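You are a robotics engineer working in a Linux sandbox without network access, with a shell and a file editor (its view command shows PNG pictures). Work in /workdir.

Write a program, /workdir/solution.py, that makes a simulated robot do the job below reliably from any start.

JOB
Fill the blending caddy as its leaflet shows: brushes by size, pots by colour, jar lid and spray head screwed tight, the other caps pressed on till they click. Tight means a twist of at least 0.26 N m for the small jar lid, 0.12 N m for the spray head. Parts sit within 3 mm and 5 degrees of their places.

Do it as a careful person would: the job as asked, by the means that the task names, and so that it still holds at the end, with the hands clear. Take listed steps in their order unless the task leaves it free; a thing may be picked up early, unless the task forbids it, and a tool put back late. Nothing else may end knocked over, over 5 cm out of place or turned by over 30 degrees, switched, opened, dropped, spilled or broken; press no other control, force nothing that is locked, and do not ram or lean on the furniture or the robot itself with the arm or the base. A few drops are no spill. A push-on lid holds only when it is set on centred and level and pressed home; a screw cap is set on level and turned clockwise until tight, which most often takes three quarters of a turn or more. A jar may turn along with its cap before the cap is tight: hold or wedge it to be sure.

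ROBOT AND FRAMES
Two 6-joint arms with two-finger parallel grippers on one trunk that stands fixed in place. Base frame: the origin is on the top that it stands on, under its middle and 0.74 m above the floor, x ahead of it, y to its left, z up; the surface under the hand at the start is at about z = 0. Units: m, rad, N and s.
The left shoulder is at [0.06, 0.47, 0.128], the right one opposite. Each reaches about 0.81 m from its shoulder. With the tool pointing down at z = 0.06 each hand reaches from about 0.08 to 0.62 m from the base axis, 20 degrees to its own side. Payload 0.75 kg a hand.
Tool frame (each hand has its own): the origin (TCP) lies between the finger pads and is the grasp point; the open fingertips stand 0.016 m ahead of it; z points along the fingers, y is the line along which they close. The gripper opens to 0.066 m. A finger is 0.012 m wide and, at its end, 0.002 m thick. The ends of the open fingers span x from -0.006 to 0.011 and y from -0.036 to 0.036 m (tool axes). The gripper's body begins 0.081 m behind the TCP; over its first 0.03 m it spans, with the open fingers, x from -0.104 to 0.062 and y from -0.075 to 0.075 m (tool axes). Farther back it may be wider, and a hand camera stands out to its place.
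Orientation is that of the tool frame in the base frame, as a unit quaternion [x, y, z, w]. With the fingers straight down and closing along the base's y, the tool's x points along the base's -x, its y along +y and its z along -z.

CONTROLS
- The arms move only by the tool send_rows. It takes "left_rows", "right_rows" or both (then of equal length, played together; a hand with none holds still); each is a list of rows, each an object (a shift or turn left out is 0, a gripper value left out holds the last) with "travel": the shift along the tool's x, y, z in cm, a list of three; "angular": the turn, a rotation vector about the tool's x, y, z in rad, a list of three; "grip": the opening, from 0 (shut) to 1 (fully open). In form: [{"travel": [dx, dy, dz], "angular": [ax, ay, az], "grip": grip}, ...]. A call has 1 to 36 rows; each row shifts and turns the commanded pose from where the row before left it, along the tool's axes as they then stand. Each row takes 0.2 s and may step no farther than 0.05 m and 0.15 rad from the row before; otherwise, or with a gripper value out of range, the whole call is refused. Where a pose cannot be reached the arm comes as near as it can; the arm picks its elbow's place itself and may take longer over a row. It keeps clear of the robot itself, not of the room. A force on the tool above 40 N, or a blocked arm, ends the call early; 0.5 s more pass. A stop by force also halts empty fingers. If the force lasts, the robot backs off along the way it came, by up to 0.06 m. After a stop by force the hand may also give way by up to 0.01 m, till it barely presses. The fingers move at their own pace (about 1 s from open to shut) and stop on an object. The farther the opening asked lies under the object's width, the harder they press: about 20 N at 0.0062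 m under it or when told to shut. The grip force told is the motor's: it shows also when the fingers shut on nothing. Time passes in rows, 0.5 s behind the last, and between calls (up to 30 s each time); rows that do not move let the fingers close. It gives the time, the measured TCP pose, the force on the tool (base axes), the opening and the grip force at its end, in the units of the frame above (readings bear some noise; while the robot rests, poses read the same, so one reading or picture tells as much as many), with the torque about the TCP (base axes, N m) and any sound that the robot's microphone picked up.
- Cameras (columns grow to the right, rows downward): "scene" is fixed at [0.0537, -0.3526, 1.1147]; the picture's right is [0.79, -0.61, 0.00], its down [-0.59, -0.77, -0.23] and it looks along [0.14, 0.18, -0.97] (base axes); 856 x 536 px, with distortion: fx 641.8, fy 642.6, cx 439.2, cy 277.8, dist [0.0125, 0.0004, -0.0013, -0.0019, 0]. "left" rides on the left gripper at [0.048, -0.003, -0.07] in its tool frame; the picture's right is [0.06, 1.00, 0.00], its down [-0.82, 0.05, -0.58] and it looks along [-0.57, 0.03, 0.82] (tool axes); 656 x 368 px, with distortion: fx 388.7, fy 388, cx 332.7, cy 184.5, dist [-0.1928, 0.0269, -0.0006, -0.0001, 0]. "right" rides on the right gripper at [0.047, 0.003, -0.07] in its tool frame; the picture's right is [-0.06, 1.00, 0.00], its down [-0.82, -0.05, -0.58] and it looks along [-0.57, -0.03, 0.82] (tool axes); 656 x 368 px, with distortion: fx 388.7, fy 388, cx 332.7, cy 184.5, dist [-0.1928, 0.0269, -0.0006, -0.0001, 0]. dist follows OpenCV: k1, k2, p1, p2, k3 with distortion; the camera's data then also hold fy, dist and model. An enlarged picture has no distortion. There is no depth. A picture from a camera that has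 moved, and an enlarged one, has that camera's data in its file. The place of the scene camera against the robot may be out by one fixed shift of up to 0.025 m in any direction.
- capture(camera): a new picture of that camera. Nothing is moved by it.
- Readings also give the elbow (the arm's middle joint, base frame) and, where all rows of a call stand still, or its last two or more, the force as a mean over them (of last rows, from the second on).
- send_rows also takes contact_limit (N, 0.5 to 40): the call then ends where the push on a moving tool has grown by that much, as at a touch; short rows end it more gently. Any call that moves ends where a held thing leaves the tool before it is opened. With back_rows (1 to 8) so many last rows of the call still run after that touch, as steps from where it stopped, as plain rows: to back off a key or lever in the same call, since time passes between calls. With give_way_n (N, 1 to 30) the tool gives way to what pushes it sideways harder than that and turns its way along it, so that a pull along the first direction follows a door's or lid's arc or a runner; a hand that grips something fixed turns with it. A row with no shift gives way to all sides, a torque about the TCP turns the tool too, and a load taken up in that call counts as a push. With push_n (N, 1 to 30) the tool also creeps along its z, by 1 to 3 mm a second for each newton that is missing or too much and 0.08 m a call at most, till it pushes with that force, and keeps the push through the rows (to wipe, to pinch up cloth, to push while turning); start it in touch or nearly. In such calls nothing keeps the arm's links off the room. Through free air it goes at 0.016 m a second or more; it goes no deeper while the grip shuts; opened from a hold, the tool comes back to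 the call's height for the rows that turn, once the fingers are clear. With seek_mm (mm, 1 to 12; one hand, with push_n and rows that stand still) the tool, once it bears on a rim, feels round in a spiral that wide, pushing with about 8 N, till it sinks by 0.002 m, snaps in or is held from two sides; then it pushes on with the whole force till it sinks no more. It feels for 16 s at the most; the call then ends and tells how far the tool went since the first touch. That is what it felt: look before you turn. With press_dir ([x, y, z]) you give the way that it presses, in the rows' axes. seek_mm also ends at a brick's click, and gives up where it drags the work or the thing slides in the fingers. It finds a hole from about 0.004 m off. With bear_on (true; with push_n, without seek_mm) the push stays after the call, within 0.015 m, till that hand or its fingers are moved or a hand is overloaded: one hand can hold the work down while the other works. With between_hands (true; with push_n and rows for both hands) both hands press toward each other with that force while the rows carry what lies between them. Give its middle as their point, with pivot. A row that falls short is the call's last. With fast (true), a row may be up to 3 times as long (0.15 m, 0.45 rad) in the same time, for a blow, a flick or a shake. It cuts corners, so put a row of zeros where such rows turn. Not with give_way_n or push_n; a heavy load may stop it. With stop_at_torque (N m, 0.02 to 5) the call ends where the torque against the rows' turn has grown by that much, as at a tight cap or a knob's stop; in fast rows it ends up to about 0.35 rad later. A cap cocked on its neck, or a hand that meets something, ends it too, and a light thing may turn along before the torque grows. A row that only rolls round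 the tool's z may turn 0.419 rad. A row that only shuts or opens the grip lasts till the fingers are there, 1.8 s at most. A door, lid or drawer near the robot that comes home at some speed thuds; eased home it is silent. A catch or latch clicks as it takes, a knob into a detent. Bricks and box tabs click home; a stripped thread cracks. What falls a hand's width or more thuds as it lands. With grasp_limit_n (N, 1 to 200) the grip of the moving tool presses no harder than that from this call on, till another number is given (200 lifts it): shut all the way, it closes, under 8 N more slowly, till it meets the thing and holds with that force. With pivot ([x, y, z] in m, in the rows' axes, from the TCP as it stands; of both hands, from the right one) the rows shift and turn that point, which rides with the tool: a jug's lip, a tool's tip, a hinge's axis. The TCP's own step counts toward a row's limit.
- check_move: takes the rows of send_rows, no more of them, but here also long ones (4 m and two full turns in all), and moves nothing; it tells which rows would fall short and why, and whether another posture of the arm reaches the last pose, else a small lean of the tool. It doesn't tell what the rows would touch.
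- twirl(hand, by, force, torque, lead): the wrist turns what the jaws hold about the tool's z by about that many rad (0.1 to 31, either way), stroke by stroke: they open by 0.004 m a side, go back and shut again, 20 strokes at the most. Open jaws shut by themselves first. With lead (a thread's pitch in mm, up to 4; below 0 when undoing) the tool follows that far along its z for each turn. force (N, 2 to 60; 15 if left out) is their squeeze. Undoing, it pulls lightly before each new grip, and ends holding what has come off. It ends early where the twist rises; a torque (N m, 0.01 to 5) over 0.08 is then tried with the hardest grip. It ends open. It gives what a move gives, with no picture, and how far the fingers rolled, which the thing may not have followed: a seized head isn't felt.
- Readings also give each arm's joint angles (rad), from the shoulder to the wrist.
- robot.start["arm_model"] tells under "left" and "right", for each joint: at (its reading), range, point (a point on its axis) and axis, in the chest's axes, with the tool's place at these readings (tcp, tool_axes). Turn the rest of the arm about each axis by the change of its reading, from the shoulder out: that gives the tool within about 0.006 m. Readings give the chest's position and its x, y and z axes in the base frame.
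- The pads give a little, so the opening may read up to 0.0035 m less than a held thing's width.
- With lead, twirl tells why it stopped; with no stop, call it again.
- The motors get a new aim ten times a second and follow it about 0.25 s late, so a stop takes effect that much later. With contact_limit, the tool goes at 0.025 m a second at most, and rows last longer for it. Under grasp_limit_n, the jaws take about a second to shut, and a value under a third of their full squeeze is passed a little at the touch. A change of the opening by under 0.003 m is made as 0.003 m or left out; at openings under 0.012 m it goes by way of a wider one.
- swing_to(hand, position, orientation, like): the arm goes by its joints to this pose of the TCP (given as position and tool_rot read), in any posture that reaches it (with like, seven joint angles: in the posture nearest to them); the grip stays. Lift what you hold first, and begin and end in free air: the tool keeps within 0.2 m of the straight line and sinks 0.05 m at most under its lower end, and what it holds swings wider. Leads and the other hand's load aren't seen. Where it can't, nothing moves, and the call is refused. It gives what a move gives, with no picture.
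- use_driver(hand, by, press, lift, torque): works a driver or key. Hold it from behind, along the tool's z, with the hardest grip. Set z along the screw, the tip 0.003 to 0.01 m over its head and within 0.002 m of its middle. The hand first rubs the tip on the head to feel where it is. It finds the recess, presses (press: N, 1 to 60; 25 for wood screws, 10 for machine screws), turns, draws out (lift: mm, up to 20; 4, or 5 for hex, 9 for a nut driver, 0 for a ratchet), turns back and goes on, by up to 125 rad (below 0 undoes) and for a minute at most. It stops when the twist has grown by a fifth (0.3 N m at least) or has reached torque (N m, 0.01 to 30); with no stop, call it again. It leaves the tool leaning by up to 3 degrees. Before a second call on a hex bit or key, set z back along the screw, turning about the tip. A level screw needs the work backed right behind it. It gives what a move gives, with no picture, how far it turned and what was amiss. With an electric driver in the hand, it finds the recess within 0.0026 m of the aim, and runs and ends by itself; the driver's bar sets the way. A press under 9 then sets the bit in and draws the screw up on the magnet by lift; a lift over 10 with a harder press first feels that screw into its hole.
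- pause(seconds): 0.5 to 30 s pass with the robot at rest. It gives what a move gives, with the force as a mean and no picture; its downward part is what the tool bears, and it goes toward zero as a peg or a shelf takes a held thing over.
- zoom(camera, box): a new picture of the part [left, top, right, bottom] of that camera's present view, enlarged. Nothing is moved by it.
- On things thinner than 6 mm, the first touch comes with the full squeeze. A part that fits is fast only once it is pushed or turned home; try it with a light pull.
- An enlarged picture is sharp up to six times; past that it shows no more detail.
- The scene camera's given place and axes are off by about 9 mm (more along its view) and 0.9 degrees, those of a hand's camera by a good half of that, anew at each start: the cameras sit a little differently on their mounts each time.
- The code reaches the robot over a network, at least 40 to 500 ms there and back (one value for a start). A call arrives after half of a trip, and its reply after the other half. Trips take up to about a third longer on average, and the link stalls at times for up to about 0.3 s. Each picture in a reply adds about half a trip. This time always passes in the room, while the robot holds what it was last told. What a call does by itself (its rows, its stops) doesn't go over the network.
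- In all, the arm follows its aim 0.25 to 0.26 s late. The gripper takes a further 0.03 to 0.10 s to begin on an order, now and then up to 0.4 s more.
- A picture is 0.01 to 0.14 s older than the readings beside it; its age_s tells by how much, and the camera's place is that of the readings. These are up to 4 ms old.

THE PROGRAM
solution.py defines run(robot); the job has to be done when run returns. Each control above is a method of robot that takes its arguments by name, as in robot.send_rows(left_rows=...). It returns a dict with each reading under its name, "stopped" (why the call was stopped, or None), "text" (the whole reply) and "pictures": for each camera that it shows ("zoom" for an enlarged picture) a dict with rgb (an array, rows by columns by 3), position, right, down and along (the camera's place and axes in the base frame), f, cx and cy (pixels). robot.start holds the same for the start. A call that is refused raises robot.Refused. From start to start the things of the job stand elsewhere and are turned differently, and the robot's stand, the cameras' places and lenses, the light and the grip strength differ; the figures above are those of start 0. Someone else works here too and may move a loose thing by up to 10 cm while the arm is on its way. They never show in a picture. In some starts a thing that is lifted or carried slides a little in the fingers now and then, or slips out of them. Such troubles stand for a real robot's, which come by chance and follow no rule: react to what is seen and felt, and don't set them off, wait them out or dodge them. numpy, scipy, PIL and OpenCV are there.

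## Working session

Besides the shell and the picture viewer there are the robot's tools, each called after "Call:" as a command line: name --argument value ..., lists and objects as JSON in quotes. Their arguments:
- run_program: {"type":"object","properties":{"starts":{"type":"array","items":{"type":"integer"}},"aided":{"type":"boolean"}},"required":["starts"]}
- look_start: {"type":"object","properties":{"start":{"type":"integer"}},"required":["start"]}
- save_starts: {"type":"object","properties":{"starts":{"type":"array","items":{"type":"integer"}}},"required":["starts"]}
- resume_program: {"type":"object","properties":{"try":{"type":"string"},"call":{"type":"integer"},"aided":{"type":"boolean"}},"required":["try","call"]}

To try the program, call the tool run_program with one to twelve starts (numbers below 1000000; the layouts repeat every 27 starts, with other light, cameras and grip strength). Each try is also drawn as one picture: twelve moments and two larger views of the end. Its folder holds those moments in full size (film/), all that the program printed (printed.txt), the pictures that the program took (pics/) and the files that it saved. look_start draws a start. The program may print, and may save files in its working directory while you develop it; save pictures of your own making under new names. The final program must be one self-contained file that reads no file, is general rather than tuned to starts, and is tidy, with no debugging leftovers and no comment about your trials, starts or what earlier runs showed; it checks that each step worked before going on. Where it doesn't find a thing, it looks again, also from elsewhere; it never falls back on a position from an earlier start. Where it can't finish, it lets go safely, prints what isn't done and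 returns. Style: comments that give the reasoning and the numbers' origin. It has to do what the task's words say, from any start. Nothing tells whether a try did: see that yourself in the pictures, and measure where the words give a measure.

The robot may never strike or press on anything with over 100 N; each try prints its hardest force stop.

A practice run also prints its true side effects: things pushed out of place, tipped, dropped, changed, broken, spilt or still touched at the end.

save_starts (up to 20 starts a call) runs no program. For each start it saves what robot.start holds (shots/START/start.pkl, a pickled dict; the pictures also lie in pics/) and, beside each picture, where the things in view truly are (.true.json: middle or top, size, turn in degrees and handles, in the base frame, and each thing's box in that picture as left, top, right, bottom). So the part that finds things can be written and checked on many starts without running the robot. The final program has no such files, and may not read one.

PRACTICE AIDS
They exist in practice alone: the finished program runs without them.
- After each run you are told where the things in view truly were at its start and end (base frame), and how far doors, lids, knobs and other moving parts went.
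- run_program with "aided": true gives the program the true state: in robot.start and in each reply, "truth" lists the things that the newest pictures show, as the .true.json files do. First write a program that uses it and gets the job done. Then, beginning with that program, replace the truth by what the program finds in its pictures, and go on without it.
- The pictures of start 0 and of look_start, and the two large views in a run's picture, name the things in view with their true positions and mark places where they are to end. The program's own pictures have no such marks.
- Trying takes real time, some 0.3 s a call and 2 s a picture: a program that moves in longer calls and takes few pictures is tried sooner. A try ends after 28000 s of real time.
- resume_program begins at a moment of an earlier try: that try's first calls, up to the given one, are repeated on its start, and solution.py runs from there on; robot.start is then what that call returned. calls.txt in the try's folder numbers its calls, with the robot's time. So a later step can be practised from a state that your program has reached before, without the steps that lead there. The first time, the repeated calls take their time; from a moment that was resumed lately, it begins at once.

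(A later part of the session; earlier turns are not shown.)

View /workdir/tmp/m.png

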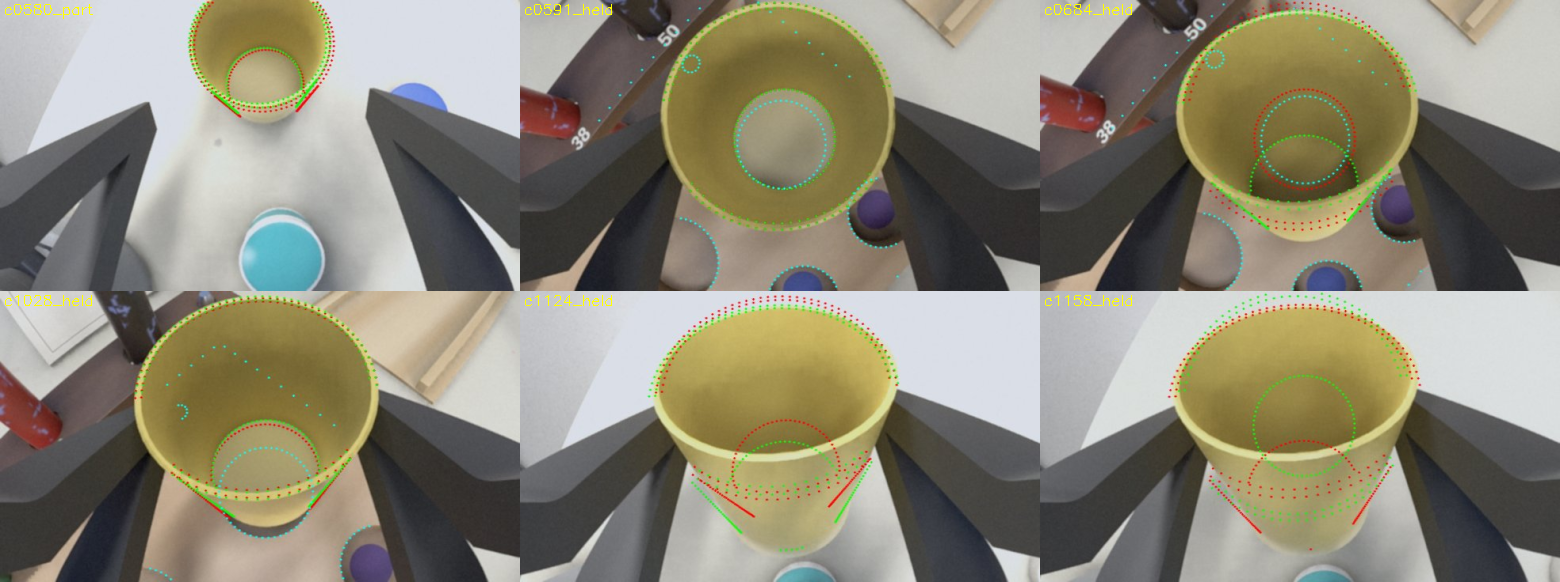

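```bash
cd /workdir; wc -l src/*.py; cat src/90_job.py
```

```text
   116 src/10_head.py
   319 src/20_arm.py
   264 src/30_view.py
   417 src/40_shapes.py
   170 src/50_space.py
   104 src/60_find.py
   209 src/65_relief.py
   341 src/70_cell.py
   354 src/80_hands.py
   433 src/90_job.py
  2727 total
# ------------------------------------------------------------------------------------------------
# Seating parts, pressing caps on and screwing them tight
# ------------------------------------------------------------------------------------------------

# Where to try next, around the aim, if a part has landed on a rim. Holes are 1 mm wider than parts.
NUDGES = np.vstack([1.3 * MM * circle(5)[[0, 2, 4, 1, 3]], 2.6 * MM * circle(7)[[0, 3, 6, 2, 5, 1, 4]]])
# The way of a collar onto a neck whose rim it has landed on: aside and up from there (mm) and its
# tilt (deg). Tipped, one side of it goes down beside the neck, is drawn against it and stood up.
HOOK = np.array([(0, 4, 0), (4.5, 3, 12), (4.5, 1, 12), (4.5, -0.5, 12), (4.5, -2, 12), (2.5, -2, 12), (0.5, -2, 12),
                 (-1.5, -2, 12), (-3.5, -2, 12), (-3.5, -1.5, 8.4), (-3.5, -1.5, 4.8), (-3.5, -1.5, 1.2),
                 (-3.5, -1.5, -2.4), (-3.5, -3.5, -2.4), (0, -4, 0)])
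FOOT_HOLD = 4 * MM * Z     # the TCP on a vessel's axis when the fingertips reach 20 mm up from its foot
ROLL = 130 * DEG           # one stroke of the wrist


class Unscrewed(Trouble):
    """A cap has come up without its vessel."""


def downward(force):
    return np.r_[-force * Z, 0, 0, 0]


def clicked(arm):
    return 'snap' in arm.heard or 'click' in arm.heard


class Fitter(Hands):

    def aim(self, arm, seat):
        """One picture shows the held part and the caddy. It gives the tool pose for a seat in it."""
        view = self.picture(arm)
        if self.sight_held(arm, view) < arm.held.bar:
            raise Trouble(f'the {arm.held.name} does not sit in the fingers as it should')
        return self.tool_for(arm, self.sight_caddy(view, min(1.5 * arm.held.bar, 0.3)) @ seat)

    def press(self, arm, tool):
        """Push a cap down, harder and harder, till it clicks. That takes 8 to 12 N if it is centred."""
        for force in (8, 13, 18):
            if not clicked(arm):
                arm.guide(shift((arm.tool - tool)[2, 3] * Z) @ tool, touching=True, load=downward(force))
        arm.guide(shift((arm.tool - tool)[2, 3] * Z) @ tool, touching=True)
        arm.held.snaps = not clicked(arm)

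    def settle(self, arm, tool, touch):
        """Lower the held part till it rests, and tell whether it is in."""
        part = arm.held
        height = self.descend(arm, tool, touch)
        if part.snaps and height < part.gates[-1] + 3 * MM:
            self.press(arm, tool)
            return not part.snaps
        return DEEPEST < height < part.rest

    def tap(self, arm, tool, rim):
        """Lift the held part off a rim and set it down again at a new aim."""
        for pose in (shift((arm.tool - tool)[:3, 3] * [1, 1, 0]) @ tool, tool):
            arm.guide(shift((rim + 5 * MM) * Z) @ pose)
        return self.settle(arm, tool, rim + MM)

    def hook(self, arm, tool, rim):
        """Work the spray head's collar over the neck, from a side on which there is room to tip it."""
        base, sides = shift(rim * Z) @ tool, circle(8)[:, None]
        aside, up, tilt = HOOK.T[..., None]
        lips = (base @ arm.grasp)[:3, 3] + 10.5 * MM * sides    # the collar's inner radius
        tilts = twist(tilt * DEG * np.dstack([np.cross(Z, sides), 0 * sides]))
        ways = shift((aside * sides + up * Z) * MM) @ about(lips, tilts) @ base
        space = Space(arm, self.obstacles(arm, self.parts[arm.held.vessel]), arm.opening)
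        room = space.room(arm.angles_for(ways)).min(1)
        way = ways[np.argmax(np.minimum(room, 6 * MM) + self.random.uniform(0, 2 * MM, len(room)))]
        if room.max() > 0:
            arm.follow(arm.line(*way[:2]), speed=0.5, free=False)
            for pose, angle in zip(way[2:], tilt[2:, 0]):
                arm.guide(pose, touching=angle < 6)
        return self.settle(arm, tool, rim)

    def work_in(self, arm, tool):
        """Get the held part off the rim that it has landed on, and in. It tells whether that worked."""
        part, rim = arm.held, (arm.tool - tool)[2, 3]
        if not 0 < rim < part.gates[0] + 4 * MM:
            return False
        if rim < part.gates[-1] + 4 * MM and part.shape is SPRAY_HEAD:
            return any(self.hook(arm, shift(nudge) @ tool, rim) for nudge in (0 * Z, 0 * Z, *NUDGES[:5]))
        if rim < part.gates[-1] + 4 * MM and (part.snaps or part.vessel):
            # Feeling round for the way in overshoots about as far as it had to go.
            arm.seek()
            tool = shift((arm.tool - tool)[:3, 3] * [0.5, 0.5, 0]) @ tool
            return self.settle(arm, tool, (arm.tool - tool)[2, 3])
        # Anything taller than a cap would swing in the fingers under that much force.
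        return any(self.tap(arm, shift(nudge) @ tool, rim) for nudge in NUDGES)

    def insert(self, arm, seat):
        """Lower the held part through its gates. If it does not go in, raise it and aim afresh."""
        part, arm.heard = arm.held, ''
        doubt = 5 * MM if isinstance(part.shape, Brush) else MM    # how well its lower end is known
        for _ in range(3):
            tool = self.aim(arm, seat)
            if self.settle(arm, tool, part.gates[0] + doubt) or self.work_in(arm, tool):
                return
            arm.follow(arm.line(shift((part.gates[0] + LIFT) * Z) @ tool), speed=0.5)
        raise Trouble(f'the {part.name} does not go in')

    def put_down(self, arm, stop):
        if not self.over_seat(arm.held, stop):
            return super().put_down(arm, stop)
        seat = inverse(self.caddy) @ stop
        self.carry(arm, stop)
        self.insert(arm, seat)
        self.release(arm, self.caddy @ seat)

    def run_down(self, arm):
        """Turn a cap clockwise on a vessel in its well, pressing lightly, stroke by stroke."""
        cap, base = arm.held, arm.tool
        centre, middle = (base @ arm.grasp)[:3, 3], 24
        turns = np.arange(-middle, middle + 1) * 5 * DEG
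        angles = arm.angles_for(about(centre, turn(2, turns)) @ base)
        opening = arm.hold.width + 10 * MM
        free = Space(arm, self.obstacles(arm, self.parts[cap.vessel]), opening).room(angles) > 4 * MM
        smooth = abs(np.diff(angles, axis=0)).max(1) < 0.3
        first = middle + int(np.cumprod(free[middle + 1:] & smooth[middle:]).sum())
        last = middle - int(np.cumprod(free[middle - 1::-1] & smooth[middle - 1::-1]).sum())
        if first - last < 4:
            raise Trouble(f'there is no room to turn the {cap.name}')
        at, turned, sunk = middle, 0, 0
        thread = max(centre[2] - self.seat_of(cap)[2, 3], 0)    # if the hand sinks more, it has slid down the cap

        def poses(indices):
            return shift(sunk * Z) @ about(centre, turn(2, turns[indices])) @ base

        # By 330 degrees the thread has surely taken, and the vessel begins to turn along.
        while turned < 330 * DEG:
            if at > last:
                arm.follow(arm.line(*poses(np.arange(at, last - 1, -1))), speed=0.5, free=False, load=downward(7))
                turned, sunk = turned + turns[at] - turns[last], max((arm.tool - base)[2, 3], -thread)
                arm.guide(poses(last), touching=True)
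            at = first if turned < 330 * DEG else middle
            arm.grip(opening)
            arm.follow(arm.line(*poses(np.arange(last, at + 1))))
            arm.guide(poses(at))
            arm.guide(poses(at))
            arm.grip(0)
            if not arm.holds_its_width():
                raise Trouble(f'the fingers lost the {cap.name}')

    @contextlib.contextmanager
    def joined(self, arm):
        """Take the held cap and its vessel for one part. If the other hand then finds no vessel
        under the cap, the thread has not taken, and they are two again."""
        cap, hold, grasp, origin = arm.held, arm.hold, arm.grasp, arm.origin
        if not cap.vessel:
            yield
            return
        vessel, apart, lower = self.parts[cap.vessel], dict(vars(cap)), shift(-CAPPED[cap.shape].height * Z)
        cap.join(vessel)
        arm.hold, arm.origin, vessel.pose = hold.at(inverse(lower) @ hold.pose), vessel.pose, None
        arm.first_grasp = arm.grasp = grasp @ lower
        try:
            yield
        except Unscrewed:
            vars(cap).update(apart)
            arm.hold, arm.first_grasp, arm.grasp, arm.origin = hold, grasp, grasp, origin
            vessel.pose, vessel.lost, vessel.seated = self.seat_of(vessel), True, False
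            raise

    def meeting(self, arm, helper):
        """Postures in which one hand holds a vessel about level and the other is ready to take its foot."""
        side = np.sign(helper.shoulder[1, 3])
        x, y, z, yaw, tilt, spin = grid([0.3, 0.36, 0.42], [-0.04, 0.04], [0.26, 0.33], [-20, 0, 20],
                                        [80, 90, 100], np.arange(12) * 30).T
        vessels = shift(np.c_[x, y, z]) @ turn(2, yaw * DEG) @ turn(0, side * tilt * DEG) @ turn(2, spin * DEG)
        holding = arm.angles_for(vessels @ inverse(arm.grasp))
        # The helper's wrist rolls round the vessel's axis, so any roll will do to begin with.
        ready = solve_angles(inverse(helper.base) @ vessels @ shift(FOOT_HOLD - BACK_OFF * Z))
        ready[:, 5] = -ROLL / 2
        with self.imagined(parked=helper):
            room = self.space(arm).room(holding)
        with self.imagined(parked=arm):
            stroke = ready[:, None] + np.linspace(0, ROLL, 5)[:, None] * np.eye(6)[5]
            room = np.minimum(room, self.space(helper, FULL_OPENING).room(stroke).min(1))
        merit = np.where(room > 0.015, arm.ease(holding) + helper.ease(ready) + np.minimum(ready[:, 4], 0.8)
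                         - 0.5 * span(holding, arm.angles), -9)
        best = merit.argmax()
        if merit[best] == -9:
            raise Trouble('there is no room for the hands to meet')
        return holding[best], ready[best]

    def sight_foot(self, helper, vessel, pose):
        """The two arms disagree by up to 5 mm, so the helper looks for itself."""
        fit = Fit([self.picture(helper)], vessel.shape, pose, [0.004, 0.004, 1e-4, 3 * MM, 3 * MM, 2 * MM],
                  (25, 14, 9, 5, 3, 2))
        return fit.pose if fit.share > 0.4 else pose

    def centre_on_foot(self, helper, pose):
        """Put the open fingers round the foot of a vessel, along its axis."""
        now = helper.tool
        tool = shift(spot(pose, FOOT_HOLD) - now[:3, 3]) @ about(now[:3, 3], swing(now[:3, 2], pose[:3, 2])) @ now
        tool = tool @ shift(-MM * X)    # a little toward the middle of the pads
        if length((tool - now)[:3, 3]) > 0.02:
            helper.follow(helper.line(tool @ shift(-0.03 * Z), tool @ shift(-6 * MM * Z)), speed=0.7)
            helper.guide(tool @ shift(-3 * MM * Z))
        helper.guide(tool)
        helper.guide(tool)

    def twist_tight(self, arm, helper):
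        """Roll the held vessel against its cap in steps. It tells the greatest lasting twist.

        The moment read includes the wrist's friction, which is measured with open fingers first.
        A running thread bumps every 30 degrees, so only a twist that lasts that long counts.
        """
        vessel, lasting = arm.held, [0]
        pose = self.sight_foot(helper, vessel, arm.tool @ arm.grasp)
        helper.hold = Hold(helper, None, vessel.shape.foot, FULL_OPENING)
        self.centre_on_foot(helper, pose)
        for _ in range(6):
            pose = self.sight_foot(helper, vessel, pose)
            self.centre_on_foot(helper, pose)
            friction = np.mean([helper.roll(0.06) for _ in range(3)][1:])
            helper.grip(0)
            if not helper.holds_its_width():
                raise (Unscrewed if helper.opening < 6 * MM else Trouble)(f'the {helper.name} hand found no foot to hold')
            twists, done = [0, 0], False
            while helper.readings[5] < ROLL / 2 and not done:
                twists.append(helper.roll(0.13) - friction)
                lasting.append(max(np.median(twists[-4:]), min(twists[-2:]) - 0.05))
                # From about 0.15 N m over the twist asked, the cap rolls out of the other hand.
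                done = lasting[-1] > vessel.tight + 0.09 or np.sum(np.array(lasting) > vessel.tight + 0.04) > 5
            helper.roll(-0.03)
            if done:
                break
            helper.grip(FULL_OPENING)
            helper.roll(-ROLL / 2 - helper.readings[5])
        self.back_off(helper)
        return max(lasting)

    def tighten(self, arm):
        """A vessel turns along in its well long before its cap is tight. So it is lifted out by
        the cap, the other hand takes its foot and twists it tight, and it is put back."""
        helper, vessel = self.other(arm), arm.held
        arm.follow(arm.line(shift((CADDY.TOP - CADDY.FLOOR + LIFT) * Z) @ arm.tool), speed=0.5)
        with self.joined(arm):
            self.sight_held(arm, self.picture(arm))
            holding, ready = self.meeting(arm, helper)
            self.go(arm, holding)
            self.go(helper, ready, FULL_OPENING)
            # The twist read is up to a fifth too high.
            if self.twist_tight(arm, helper) < 1.2 * vessel.tight:
                raise Trouble(f'the {vessel.name} does not get tight')
        vessel.tight = 0
        self.park(helper)
        self.carry(arm, self.seat_of(vessel))
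        self.insert(arm, vessel.seat)


# ------------------------------------------------------------------------------------------------
# The job
# ------------------------------------------------------------------------------------------------

ATTEMPTS = 8


class Job(Fitter):

    def is_home(self, part):
        """Whether a part is done with and in its seat. The seats leave no more play than the 3 mm and
        5 degrees allowed, so the limits only have to tell inside from outside, whatever a picture misses."""
        off = inverse(self.seat_of(part)) @ part.pose
        facing = np.cos(heading(off[:3, 0]) - part.shape.spins).max()
        return (not part.tight and not part.snaps and length(off[:3, 3]) < 7 * MM
                and min(off[2, 2], facing) > np.cos(8 * DEG))

    def seen_seated(self, views, part, bar):
        """Measure a part that has been left in its seat, and tell whether it is still there."""
        fit = Fit(views, part.shape, part.pose, [0.025, 0.025, 0.003, 2 * MM, 2 * MM, MM], (12, 8, 5, 3, 2),
                  self.things(part), part.pose @ shift(part.shape.top / 3 * Z))
        if len(fit.hits) < 10 * len(views):    # it is all but hidden
            return True
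        part.pose = fit.pose
        return merit_of(fit, views, part, 0.9) > bar and self.is_home(part)

    def install(self, part):
        """Bring a part into its seat, make it fast, and look whether it stays there."""
        if part.askew or not self.is_home(part):
            arm, part.askew = self.fetch(part), False
            # What is taken in its seat isn't pulled out: a cap may be half fast, and a brush only needs its tip free.
            if not self.over_seat(part, arm.origin):
                self.lift(arm)
                self.carry(arm, self.seat_of(part))
            elif isinstance(part.shape, Brush):
                arm.follow(arm.line(shift(8 * MM * Z) @ arm.tool), speed=0.5)
            self.insert(arm, part.seat)
            if part.vessel:
                self.run_down(arm)
            if part.tight:
                self.tighten(arm)
            self.release(arm, self.seat_of(part))
            if not self.seen_seated([self.picture(arm)], part, part.bar):
                raise Trouble(f'the {part.name} is not seen in its seat')
        part.seated = True

    def stage(self, part):
        """The brushes will stand 0.2 m high. What they would cut off is moved out beforehand."""
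        with self.imagined(self.later(part)):
            late = self.best_take(part)
        if len(part.shape.rests) and late < EASY and self.best_take(part) > late + 0.3:
            self.relay(part, *self.plan_relay(part))

    def recover(self, skip):
        """After trouble, find out what the hands hold, and free them."""
        for arm in self.arms:
            if arm.hold is not None:
                arm.take_hold()
            if arm.held is not None and not arm.holds_its_width():
                part, pose, arm.held = arm.held, arm.tool @ arm.grasp, None
                part.pose = pose if self.over_seat(part, pose) else shift(arm.tool[:3, 3] * [1, 1, 0]) @ part.shape.attitudes[0]
            if arm.held is None and arm.hold is not None:
                self.back_off(arm)
        for arm in self.arms:
            if arm.held is not None:
                with contextlib.suppress(Trouble):
                    self.lift(arm)
                self.park(self.other(arm))
                self.set_aside(arm, skip)

    def free_hands(self):
        for skip in range(4):
            try:
                return self.recover(skip)
            except (Trouble, self.robot.Refused) as trouble:
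                print(f'Trouble: {trouble}.')
        for arm in self.arms:
            if arm.held is not None:
                self.let_down(arm)

    def attempt(self, step, part):
        """Try a step with a part, and tell whether it went without trouble. After trouble, neither
        the part nor the caddy is taken to be where it was."""
        try:
            if self.jostled:
                self.find_caddy()
            if part.lost:
                self.search(part)
            step(part)
            return True
        except (Trouble, self.robot.Refused) as trouble:
            print(f'Trouble: {trouble}.')
            self.jostled = part.lost = True
            part.bar *= 0.7    # if a poor look raised a false alarm, it must not do so for ever
            self.free_hands()
            return False

    def to_do(self, parts=None):
        return [part for part in parts or self.parts.values() if not part.seated]

    def prepare(self):
        """Find everything, and clear the way."""
        self.calibrate()
        self.take_stock()
        for part in sorted(self.to_do(), key=lambda part: not part.lost):
            any(self.attempt(self.stage, part) for _ in range(3))

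    def fill(self, parts=None):
        """Install all parts, or some, in the leaflet's order."""
        attempts = collections.Counter()
        while self.to_do(parts):
            part = self.to_do(parts)[0]
            if attempts[part] == ATTEMPTS:
                raise Trouble(f'{ATTEMPTS} attempts with the {part.name} have failed')
            attempts[part] += 1
            self.attempt(self.install, part)

    def sight_brush(self, part):
        """Measure from above how a brush leans and is turned in its seat, which no side view tells well enough."""
        for _ in range(3):
            top = spot(self.seat_of(part), part.shape.top * Z)
            view = self.look_down_on(top)
            seat = self.sight_caddy(view, 0) @ part.seat
            merit, angle, end = bristle_end(self.close_up(view, top, part.shape.radius + 0.014), part.shape, top)
            if merit > 0.25:
                lean, spin = spot(inverse(seat), end) * [1, 1, 0], wrapped(2 * (angle - heading(seat[:3, 0]))) / 2
                part.pose = self.seat_of(part) @ part.shape.leaning(lean) @ turn(2, spin)
                # The picture tells these to 0.4 mm and 0.5 degrees. The rest of the brush is less off than its top.
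                part.askew = bool(length(lean) > 3 * MM or abs(spin) > 3.5 * DEG)
                return
            self.find_caddy()
        raise Trouble(f'the bristles of the {part.name} are not made out')

    def straighten(self, brushes):
        """A brush stands on its tip, with play there and in the bridge. One in three topples as far
        as that allows, or has rolled between the fingers. Those are taken and set anew."""
        for rounds_left in reversed(range(ATTEMPTS)):
            for part in brushes:
                try:
                    self.sight_brush(part)
                except Trouble as trouble:
                    print(f'Not checked: {trouble}.')
                part.seated = not (part.askew and rounds_left)
            if not self.to_do(brushes):
                return
            self.fill(brushes)

    def look_again(self):
        """Later work may have knocked a part out of its seat."""
        self.find_caddy()
        parts = [part for part in self.parts.values() if part.pose is not None]
        views = self.look_round(parts, 6)
        for part in parts:
            part.seated = self.seen_seated(views, part, 0.1)
            part.lost = not part.seated

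    def withdraw(self):
        """Leave both hands clear."""
        for arm in self.arms:
            with contextlib.suppress(Trouble, self.robot.Refused):
                self.park(arm)


def run(robot):
    job = Job(robot)
    brushes = [part for part in job.parts.values() if isinstance(part.shape, Brush)]
    try:
        job.prepare()
        job.fill([job.parts['bridge'], *brushes])
        job.straighten(brushes)
        for _ in range(3):
            job.fill()
            job.straighten(brushes)
            job.look_again()
            if not job.to_do():
                break
    except (Trouble, robot.Refused) as trouble:
        print(f'Giving up: {trouble}.')
    job.withdraw()
    missing = [part.name + ' (askew)' * part.askew for part in job.parts.values() if part.askew or not part.seated]
    print('Not done: ' + ', '.join(missing) + '.' if missing else 'The caddy is filled.')
```

```bash
cd /workdir; cat src/80_hands.py
```

```text
# ------------------------------------------------------------------------------------------------
# Choosing how to hold a part and where to put it meanwhile
# ------------------------------------------------------------------------------------------------

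BACK_OFF = 55 * MM          # from here the hand camera shows a part whole, between the open fingers
LIFT = 35 * MM              # how far a part is raised over what it stood on or in, before it travels
GAPS = 7 * MM, 4 * MM, 2.5 * MM    # between each open finger and the part: as a rule, and in tight places
EASY = 4                    # the merit of an access with some 5 mm of room, well within reach


class Hold:
    """How an arm holds a part: the tool's pose in the part's frame (while planning, a stack of
    them), the width between the pads, and how far the fingers open for it."""

    def __init__(self, arm, pose, width, gap, cost=0):
        self.arm, self.pose, self.width, self.gap, self.cost = arm, pose, width, gap, cost
        self.opening = min(width + 2 * gap, FULL_OPENING)

    def at(self, pose):
        return Hold(self.arm, pose, self.width, self.gap)


class Move:
    """A hold that suits both ends of a part's way, with the merit of each and the arm's ease at the goal."""

    def __init__(self, hold, take, leave, ease):
        self.hold, self.take, self.leave, self.ease = hold, take, leave, ease


def with_stroke(merit):
    """The merit of each spin for a screw cap, which needs room to be turned from there."""
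    stroke = sum(np.cumprod([np.roll(merit > 0, way * step, -1) for step in (1, 2, 3, 4)], 0).sum(0) for way in (-1, 1))
    return np.where((merit > 0) & (stroke > 1), merit + 0.4 * stroke, -9)


class Planner(Workplace):

    def over_seat(self, part, pose):
        return length((pose - self.seat_of(part))[:2, 3]) < 6 * MM and pose[2, 2] > 0.99

    def lift_for(self, part, pose):
        """The way up that a part has to go from a pose: along its axis out of its seat, or out of the block."""
        off = (pose - self.seat_of(part))[:3, 3]
        lift = LIFT + part.shape.reach * np.sin(SWING) * (part.shape is BRIDGE)
        if length(off[:2]) < 0.025 and pose[2, 2] > 0.9:
            return (lift + max(part.gates[0] - off[2], -0.015)) * pose[:3, 2]
        return (lift - part.shape.bottom * max(pose[2, 2], 0)) * Z

    def later(self, part):
        """Where the parts before this one will be when its turn has come."""
        earlier = itertools.takewhile(lambda other: other is not part, self.parts.values())
        return {other: self.seat_of(other) for other in earlier if not other.seated}

    def access(self, part, hold, pose):
        """How good it is to take or leave a part at a pose (under 0: impossible), for each of its
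        spins, and the postures there: backed off along the fingers, at the part, and raised."""
        arm, lift = hold.arm, self.lift_for(part, pose)
        tools = pose @ turn(2, part.shape.spins) @ hold.pose[..., None, :, :]
        stations = np.stack([tools @ shift(-BACK_OFF * Z), tools @ shift(-BACK_OFF / 2 * Z), tools,
                             shift(lift / 2) @ tools, shift(lift) @ tools], -3)
        angles = arm.angles_for(stations)
        angles[~(abs(np.diff(angles, axis=-2)).max((-2, -1)) < 0.45)] = np.nan
        with self.imagined(parked=self.other(arm)):
            space = Space(arm, self.obstacles(arm, part), hold.opening)
        room = space.room(angles[..., 2, :], floor=False)
        room[room > MM] = space.room(angles[room > MM], floor=False).min(-1)
        lean = np.arccos(np.clip(-tools[..., 2, 2], -1, 1))
        off_centre = length(spot(hold.pose, PAD)[..., None, :2])
        merit = (2 + np.minimum(room / 0.012, 1) + np.minimum(room / 0.004, 1) + arm.ease(angles).min(-1)
                 - 0.5 * lean ** 2 - off_centre / 0.08 - hold.cost)
        return np.where(room > MM, merit, -9), angles[..., ::2, :]

    def takes(self, part, seating=False):
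        """The holds in which a part can be taken from where it is, each with its access. Only a
        shape's first kind of hold is firm enough for seating it."""
        shape, found = part.shape, []
        # Far out, a part may seem to be up to 3 mm in the table.
        pose = shift(max(-corners_of(shape, part.pose)[:, 2].min(), 0) * Z) @ part.pose
        for kinds in (shape.holds[:1 if seating else None], shape.rescues):
            for arm, (poses, width) in itertools.product(self.arms, kinds):
                for rank, gap in enumerate(GAPS):
                    hold = Hold(arm, poses, width, gap, 0.6 * (poses is not shape.holds[0][0]) + 0.4 * rank)
                    merit, angles = self.access(part, hold, pose)
                    usable = merit.max(1) > 0
                    if usable.any():
                        hold.pose = poses[usable]
                        found.append((hold, merit[usable], angles[usable]))
                    if merit.max() > EASY:
                        break
            if found:
                break
        return found

    def best_take(self, part):
        return max([merit.max() for _, merit, _ in self.takes(part)], default=0)

    def plan(self, part, takes, goal):
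        """The best move of a part to a goal in one of these holds, or None."""
        ranked = []
        for hold, take, here in takes:
            arm = hold.arm
            leave, there = self.access(part, hold, goal)
            worth = with_stroke(leave) if part.vessel and self.over_seat(part, goal) else leave
            # A hold is worth more if the camera sees the part's lower end in it and looks down, though
            # not right along a vessel, whose foot it would hide.
            arm.lens.pose, cameras = arm.mount, hold.pose @ arm.mount
            rows = arm.lens.pixels(spot(inverse(hold.pose), part.shape.bottom * Z))[0][:, 1]
            sight = (1.5 * (abs(rows / arm.lens.size[1] - 0.5) < 0.45) - 0.5 * cameras[:, 2, 2]
                     - 0.7 * (part.shape in VESSELS) * (length(cameras[:, :2, 3]) < 0.04))
            merit = (take[:, :, None] + worth[:, None] + sight[:, None, None] - 0.3 * span(here[:, :, None, 0], arm.angles)
                     - 0.8 * span(here[:, :, None, 2], there[:, None, :, 2]))
            merit = np.where((take[:, :, None] > 0) & (worth[:, None] > 0), merit, 0)
            for which, first, second in zip(*np.unravel_index(np.argsort(-merit, None)[:3], merit.shape)):
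                if merit[which, first, second] > 0:
                    move = Move(hold.at(turn(2, part.shape.spins[first]) @ hold.pose[which]), take[which, first],
                                leave[which, second], arm.ease(there[which, second, 1]))
                    ranked.append((merit[which, first, second], move, here[which, first, 2], there[which, second, 2]))
        for _, move, start, end in sorted(ranked, key=lambda one: -one[0])[:4]:
            arm = move.hold.arm
            with self.imagined(parked=self.other(arm)), contextlib.suppress(Trouble):
                self.laden_space(part, move.hold, inverse(move.hold.pose), part.pose).route(start, end)
                return move
        return None

    def stopovers(self, part, near):
        """The poses at free places on the table, the most promising place first: within easy reach
        of the right arm, which the caddy is nearer to, and of the arm that is near."""
        with self.imagined(self.later(part)):
            solids = self.furniture() + self.things(part)
        solids += self.things(part)
        places = grid(np.arange(0.04, 0.56, 0.01), np.arange(-0.5, 0.2, 0.01), [0])
        free = np.min([solid.distance(places + 0.01 * Z) for solid in solids]
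                      + [cKDTree(self.clutter).query(places[:, :2])[0] - 0.01], 0) - part.shape.radius
        tall = np.min([solid.distance(places + 0.15 * Z) for solid in solids], 0)
        right, other = (length(places - arm.shoulder[:3, 3]) for arm in (self.right, near))
        merit = (np.minimum(free, 0.05) + 0.3 * np.minimum(tall, 0.16) - 0.2 * np.maximum(right - 0.5, 0)
                 - 0.2 * np.maximum(other - 0.52, 0) - np.maximum(0.27 - right, 0))
        merit[free < 0.012 - 0.7 * part.shape.bottom] = -9
        for _ in range(10):
            best = merit.argmax()
            if merit[best] > -9:
                merit[length(places - places[best]) < 0.04] = -9
                yield shift(places[best]) @ part.shape.rests

    def plan_relay(self, part):
        """A move to a pose from which a part can be taken to its seat when its turn has come, and that pose."""
        takes, found = self.takes(part), []
        if not takes:
            raise Trouble(f'neither hand can get at the {part.name}')
        near = max(takes, key=lambda take: take[1].max())[0].arm
        # A brush's stopover is its own socket, in which it is then turned.
        places = [self.seat_of(part) @ yaws(15, 180)[1:]] if isinstance(part.shape, Brush) else self.stopovers(part, near)
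        for count, stops in enumerate(places):
            for stop in stops:
                move = self.plan(part, takes, stop)
                if move is None:
                    continue
                with self.imagined({**self.later(part), part: stop}):
                    onward = self.plan(part, self.takes(part, True), self.seat_of(part))
                if onward is not None:
                    lacking = np.maximum([min(EASY, move.take) - move.leave, EASY - onward.take, 0.5 - onward.ease], 0).sum()
                    found.append((lacking, move, stop))
                    if not lacking:
                        return move, stop
            if found and count >= 2:
                break
        if not found:
            raise Trouble(f'there is no way to bring the {part.name} within reach')
        return min(found, key=lambda one: one[0])[1:]


# ------------------------------------------------------------------------------------------------
# Taking a part and putting it down
# ------------------------------------------------------------------------------------------------

RESTING = 2.5 * MM      # in free air the hand lags by 2.2 mm at most; at this lag it presses with some 4 N
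DEEPEST = -9 * MM       # lower than this under its goal, the fingers would meet what the part should


def pinched(grasp, hold):
    """The fingers push a part to their middle and square to them; it can only slide and swing."""
    slip = untwist(shift(-PAD) @ grasp @ hold @ shift(PAD)) * [0, 1, 0, 1, 0, 1]
    return shift(PAD) @ twist(slip) @ shift(-PAD) @ inverse(hold)


class Hands(Planner):

    def sight_part(self, view, part):
        """Measure a part afresh. It rests on something, so its height and tilt are nearly known."""
        shape = part.shape
        frame, spread = resting_freedom(shape, part.pose)
        slides = np.arange(-12, 13, 1.5) * MM
        yaws = [0] if part.pose[2, 2] > 0.99 and shape is not BRIDGE else slides[::2] / shape.reach
        fit = fit_around([view], shape, part.pose, frame, grid([0], [0], yaws, slides, slides, [0]), spread,
                         self.things(part))
        if merit_of(fit, [view], part, 0.9) < part.bar:
            raise Trouble(f'the {part.name} is not where it was')
        return fit.pose

    def take(self, part, hold):
        """Look at a part from close by, and shut the fingers on it."""
        arm = hold.arm
        if len(part.shape.spins) > 2:
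            # A round part has no front, so its y may as well be the line that the fingers close along.
            spin = turn(2, heading(hold.pose[:3, 1]) - np.pi / 2)
            part.pose, hold = part.pose @ spin, hold.at(inverse(spin) @ hold.pose)
        self.park(self.other(arm))
        self.go(arm, arm.angles_for(part.pose @ hold.pose @ shift(-BACK_OFF * Z)), hold.opening)
        part.pose, arm.hold = self.sight_part(self.picture(arm), part), hold
        tool = part.pose @ hold.pose
        arm.follow(arm.line(tool @ shift(-0.03 * Z), tool @ shift(-9 * MM * Z)), speed=0.7)
        for back in (6, 3, 0, 0, 0):
            arm.guide(tool @ shift(-back * MM * Z))
            miss = length(arm.tool[:3, 3] - spot(tool, -back * MM * Z))
            if miss > 6.5 * MM:    # in free air it stays under 5.5 mm
                raise Trouble(f'the fingers have run into something at the {part.name}')
            if not back and miss < 1.3 * MM:
                break
        arm.grip(0)
        if not arm.holds_its_width():
            raise Trouble(f'the fingers closed to {arm.opening / MM:.0f} mm on the {part.name}')
        arm.held, arm.grasp = part, pinched(inverse(arm.tool) @ part.pose, hold.pose)
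        arm.first_grasp, arm.origin, part.pose = arm.grasp, part.pose, None
        return arm

    def lift(self, arm):
        """Raise the held part straight up, and the last 20 mm of the way to where it has most room."""
        lift = self.lift_for(arm.held, arm.tool @ arm.grasp)
        ends = shift(lift + 0.012 * np.vstack([0 * Z, circle(8)])) @ arm.tool
        best = np.minimum(self.space(arm).room(arm.angles_for(ends)), 0.008).argmax()
        arm.follow(arm.line(shift(lift - 0.02 * unit(lift)) @ arm.tool, ends[best]), speed=0.6)

    def sight_held(self, arm, view):
        """Measure how a part sits in the fingers. It may have slid or swung, but not toward a finger.
        It tells the share of its edges that were found."""
        shape = arm.held.shape
        if shape is OVERCAP:
            shape = Squeezed(shape, min((arm.opening + 0.5 * MM) / arm.hold.width, 1))
        slides, swings = np.arange(-9, 10, 1.5) * MM, np.arange(-24, 25, 2) * (1.8 if shape is BRIDGE else 1) * DEG
        fit = fit_around([view], shape, view.tool @ arm.first_grasp, view.tool @ shift(PAD),
                         grid([0], swings, [0], slides, [0], slides),
                         np.r_[np.minimum([0.015, 0.025, 0.015], MM / arm.held.shape.reach), MM, 0.4 * MM, MM])
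        arm.grasp = inverse(view.tool) @ fit.pose
        return fit.share

    def sight_caddy(self, view, bar):
        """The caddy as seen from where the hand is, which also takes out what calibration left.
        A picture that shows little of it is good for this place only."""
        fit = Fit([view], CADDY, self.caddy, [1e-4, 1e-4, 0.004, 1.2 * MM, 1.2 * MM, 0.4 * MM], (6, 4, 3, 2),
                  self.things(CADDY) + view.arm.cargo(), shift(view.tool[:3, 3] * [1, 1, 0]))
        if len(fit.hits) > 30 and fit.share < bar:
            raise Trouble('the caddy is not where it was')
        if fit.count > 35:
            self.move_caddy(fit.pose)
        return fit.pose if fit.count > 15 else self.caddy

    def tool_for(self, arm, goal):
        """The tool pose, nearest to the present one, at which the held part is at the goal."""
        shape, now = arm.held.shape, arm.tool @ arm.grasp
        if len(shape.spins) > 2:
            goal = shift(goal[:3, 3] - now[:3, 3]) @ about(now[:3, 3], swing(now[:3, 2], goal[:3, 2])) @ now
        else:
            goals = goal @ turn(2, shape.spins)
            goal = goals[np.argmax(goals[:, :3, 0] @ now[:3, 0])]
        return goal @ inverse(arm.grasp)

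    def carry(self, arm, goal):
        """Bring the held part over its goal. If it turns out to have swung in the fingers, the hand
        has to go elsewhere for that."""
        for _ in range(2):
            merit, angles = self.access(arm.held, arm.hold.at(inverse(arm.grasp)), goal)
            if merit.max() < 0:
                merit, angles = self.access(arm.held, arm.hold, goal)
            if merit.max() < 0:
                raise Trouble(f'the {arm.held.name} cannot be put down as it is held')
            worth = np.maximum(merit, with_stroke(merit)) if arm.held.vessel else merit
            self.go(arm, angles[np.argmax(np.where(merit > 0, worth - 0.8 * span(angles[:, 2], arm.angles), -99)), 2])
            planned = arm.grasp
            self.sight_held(arm, self.picture(arm))
            if angle_between(planned[:3, 2], arm.grasp[:3, 2]) < 6 * DEG:
                break

    def descend(self, arm, tool, touch):
        """Lower the held part in short steps till it rests on something, which it may from the height
        touch on. It tells how high over its goal it has stayed; at DEEPEST it has met nothing."""
        start = min(arm.tool[2, 3] - tool[2, 3], touch + 8 * MM)
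        way = arm.line(shift(start * Z) @ tool)
        if span(way[0], way[-1]) > 6 * MM:
            arm.follow(way, speed=0.5, free=False)
        height, lag = start, 0
        while height > DEEPEST - RESTING:
            height -= MM if height < touch and lag > RESTING / 2 else 2 * MM
            lag = arm.guide(shift(height * Z) @ tool, touching=height < touch)
            if height < touch and lag > RESTING:
                arm.guide(shift((height + lag) * Z) @ tool, touching=True)
                return height + lag
        return DEEPEST

    def back_off(self, arm):
        """Open the fingers and draw them back, as far as there is room."""
        arm.grip(arm.hold.opening)
        arm.hold = None
        tools = arm.tool @ shift(-np.linspace(0, BACK_OFF, 12)[:, None] * Z)
        room = self.space(arm).room(arm.angles_for(tools), floor=False)
        count = np.cumprod(room > np.clip(room[0], -0.02, 0) - 3 * MM).sum()
        if count > 1:
            arm.follow(arm.line(tools[count - 1]), speed=0.7)

    def release(self, arm, pose):
        arm.held.pose, arm.held = pose, None
        self.back_off(arm)

    def put_down(self, arm, stop):
        self.carry(arm, stop)
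        if self.descend(arm, self.tool_for(arm, stop), 4 * MM) > 8 * MM:
            self.clutter = np.vstack([self.clutter, stop[:2, 3]])
            raise Trouble(f'something is in the way under the {arm.held.name}')
        self.release(arm, stop)

    def set_aside(self, arm, skip):
        """Put the held part on the table, leaving out some places, or else back where it came from."""
        part, hold = arm.held, arm.hold.at(inverse(arm.grasp))
        stops = (stop for stops in self.stopovers(part, arm) for stop in stops if self.access(part, hold, stop)[0].max() > 0)
        self.put_down(arm, next(itertools.islice(stops, skip, None), arm.origin))

    def let_down(self, arm):
        """The last resort: lower the held part where it is till it rests on something, and let go."""
        lowest = min(solid.low[2] for solid in arm.cargo())
        self.descend(arm, shift(-lowest * Z) @ arm.tool, lowest + MM)
        self.release(arm, arm.tool @ arm.grasp)

    def relay(self, part, move, stop):
        arm = self.take(part, move.hold)
        self.lift(arm)
        self.put_down(arm, stop)

    def fetch(self, part):
        """Take a part in a hold that it can be seated in, by way of a stopover if need be. With the
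        arm nearly stretched, its aim scatters too much for the caddy's holes."""
        move = self.plan(part, self.takes(part, True), self.seat_of(part))
        if move is None or move.ease < 0.5 and len(part.shape.rests):
            try:
                relay = self.plan_relay(part)
            except Trouble:
                if move is None:
                    raise
            else:
                self.relay(part, *relay)
                move = self.plan(part, self.takes(part, True), self.seat_of(part))
        if move is None:
            raise Trouble(f'the {part.name} cannot be brought to its place')
        return self.take(part, move.hold)
```

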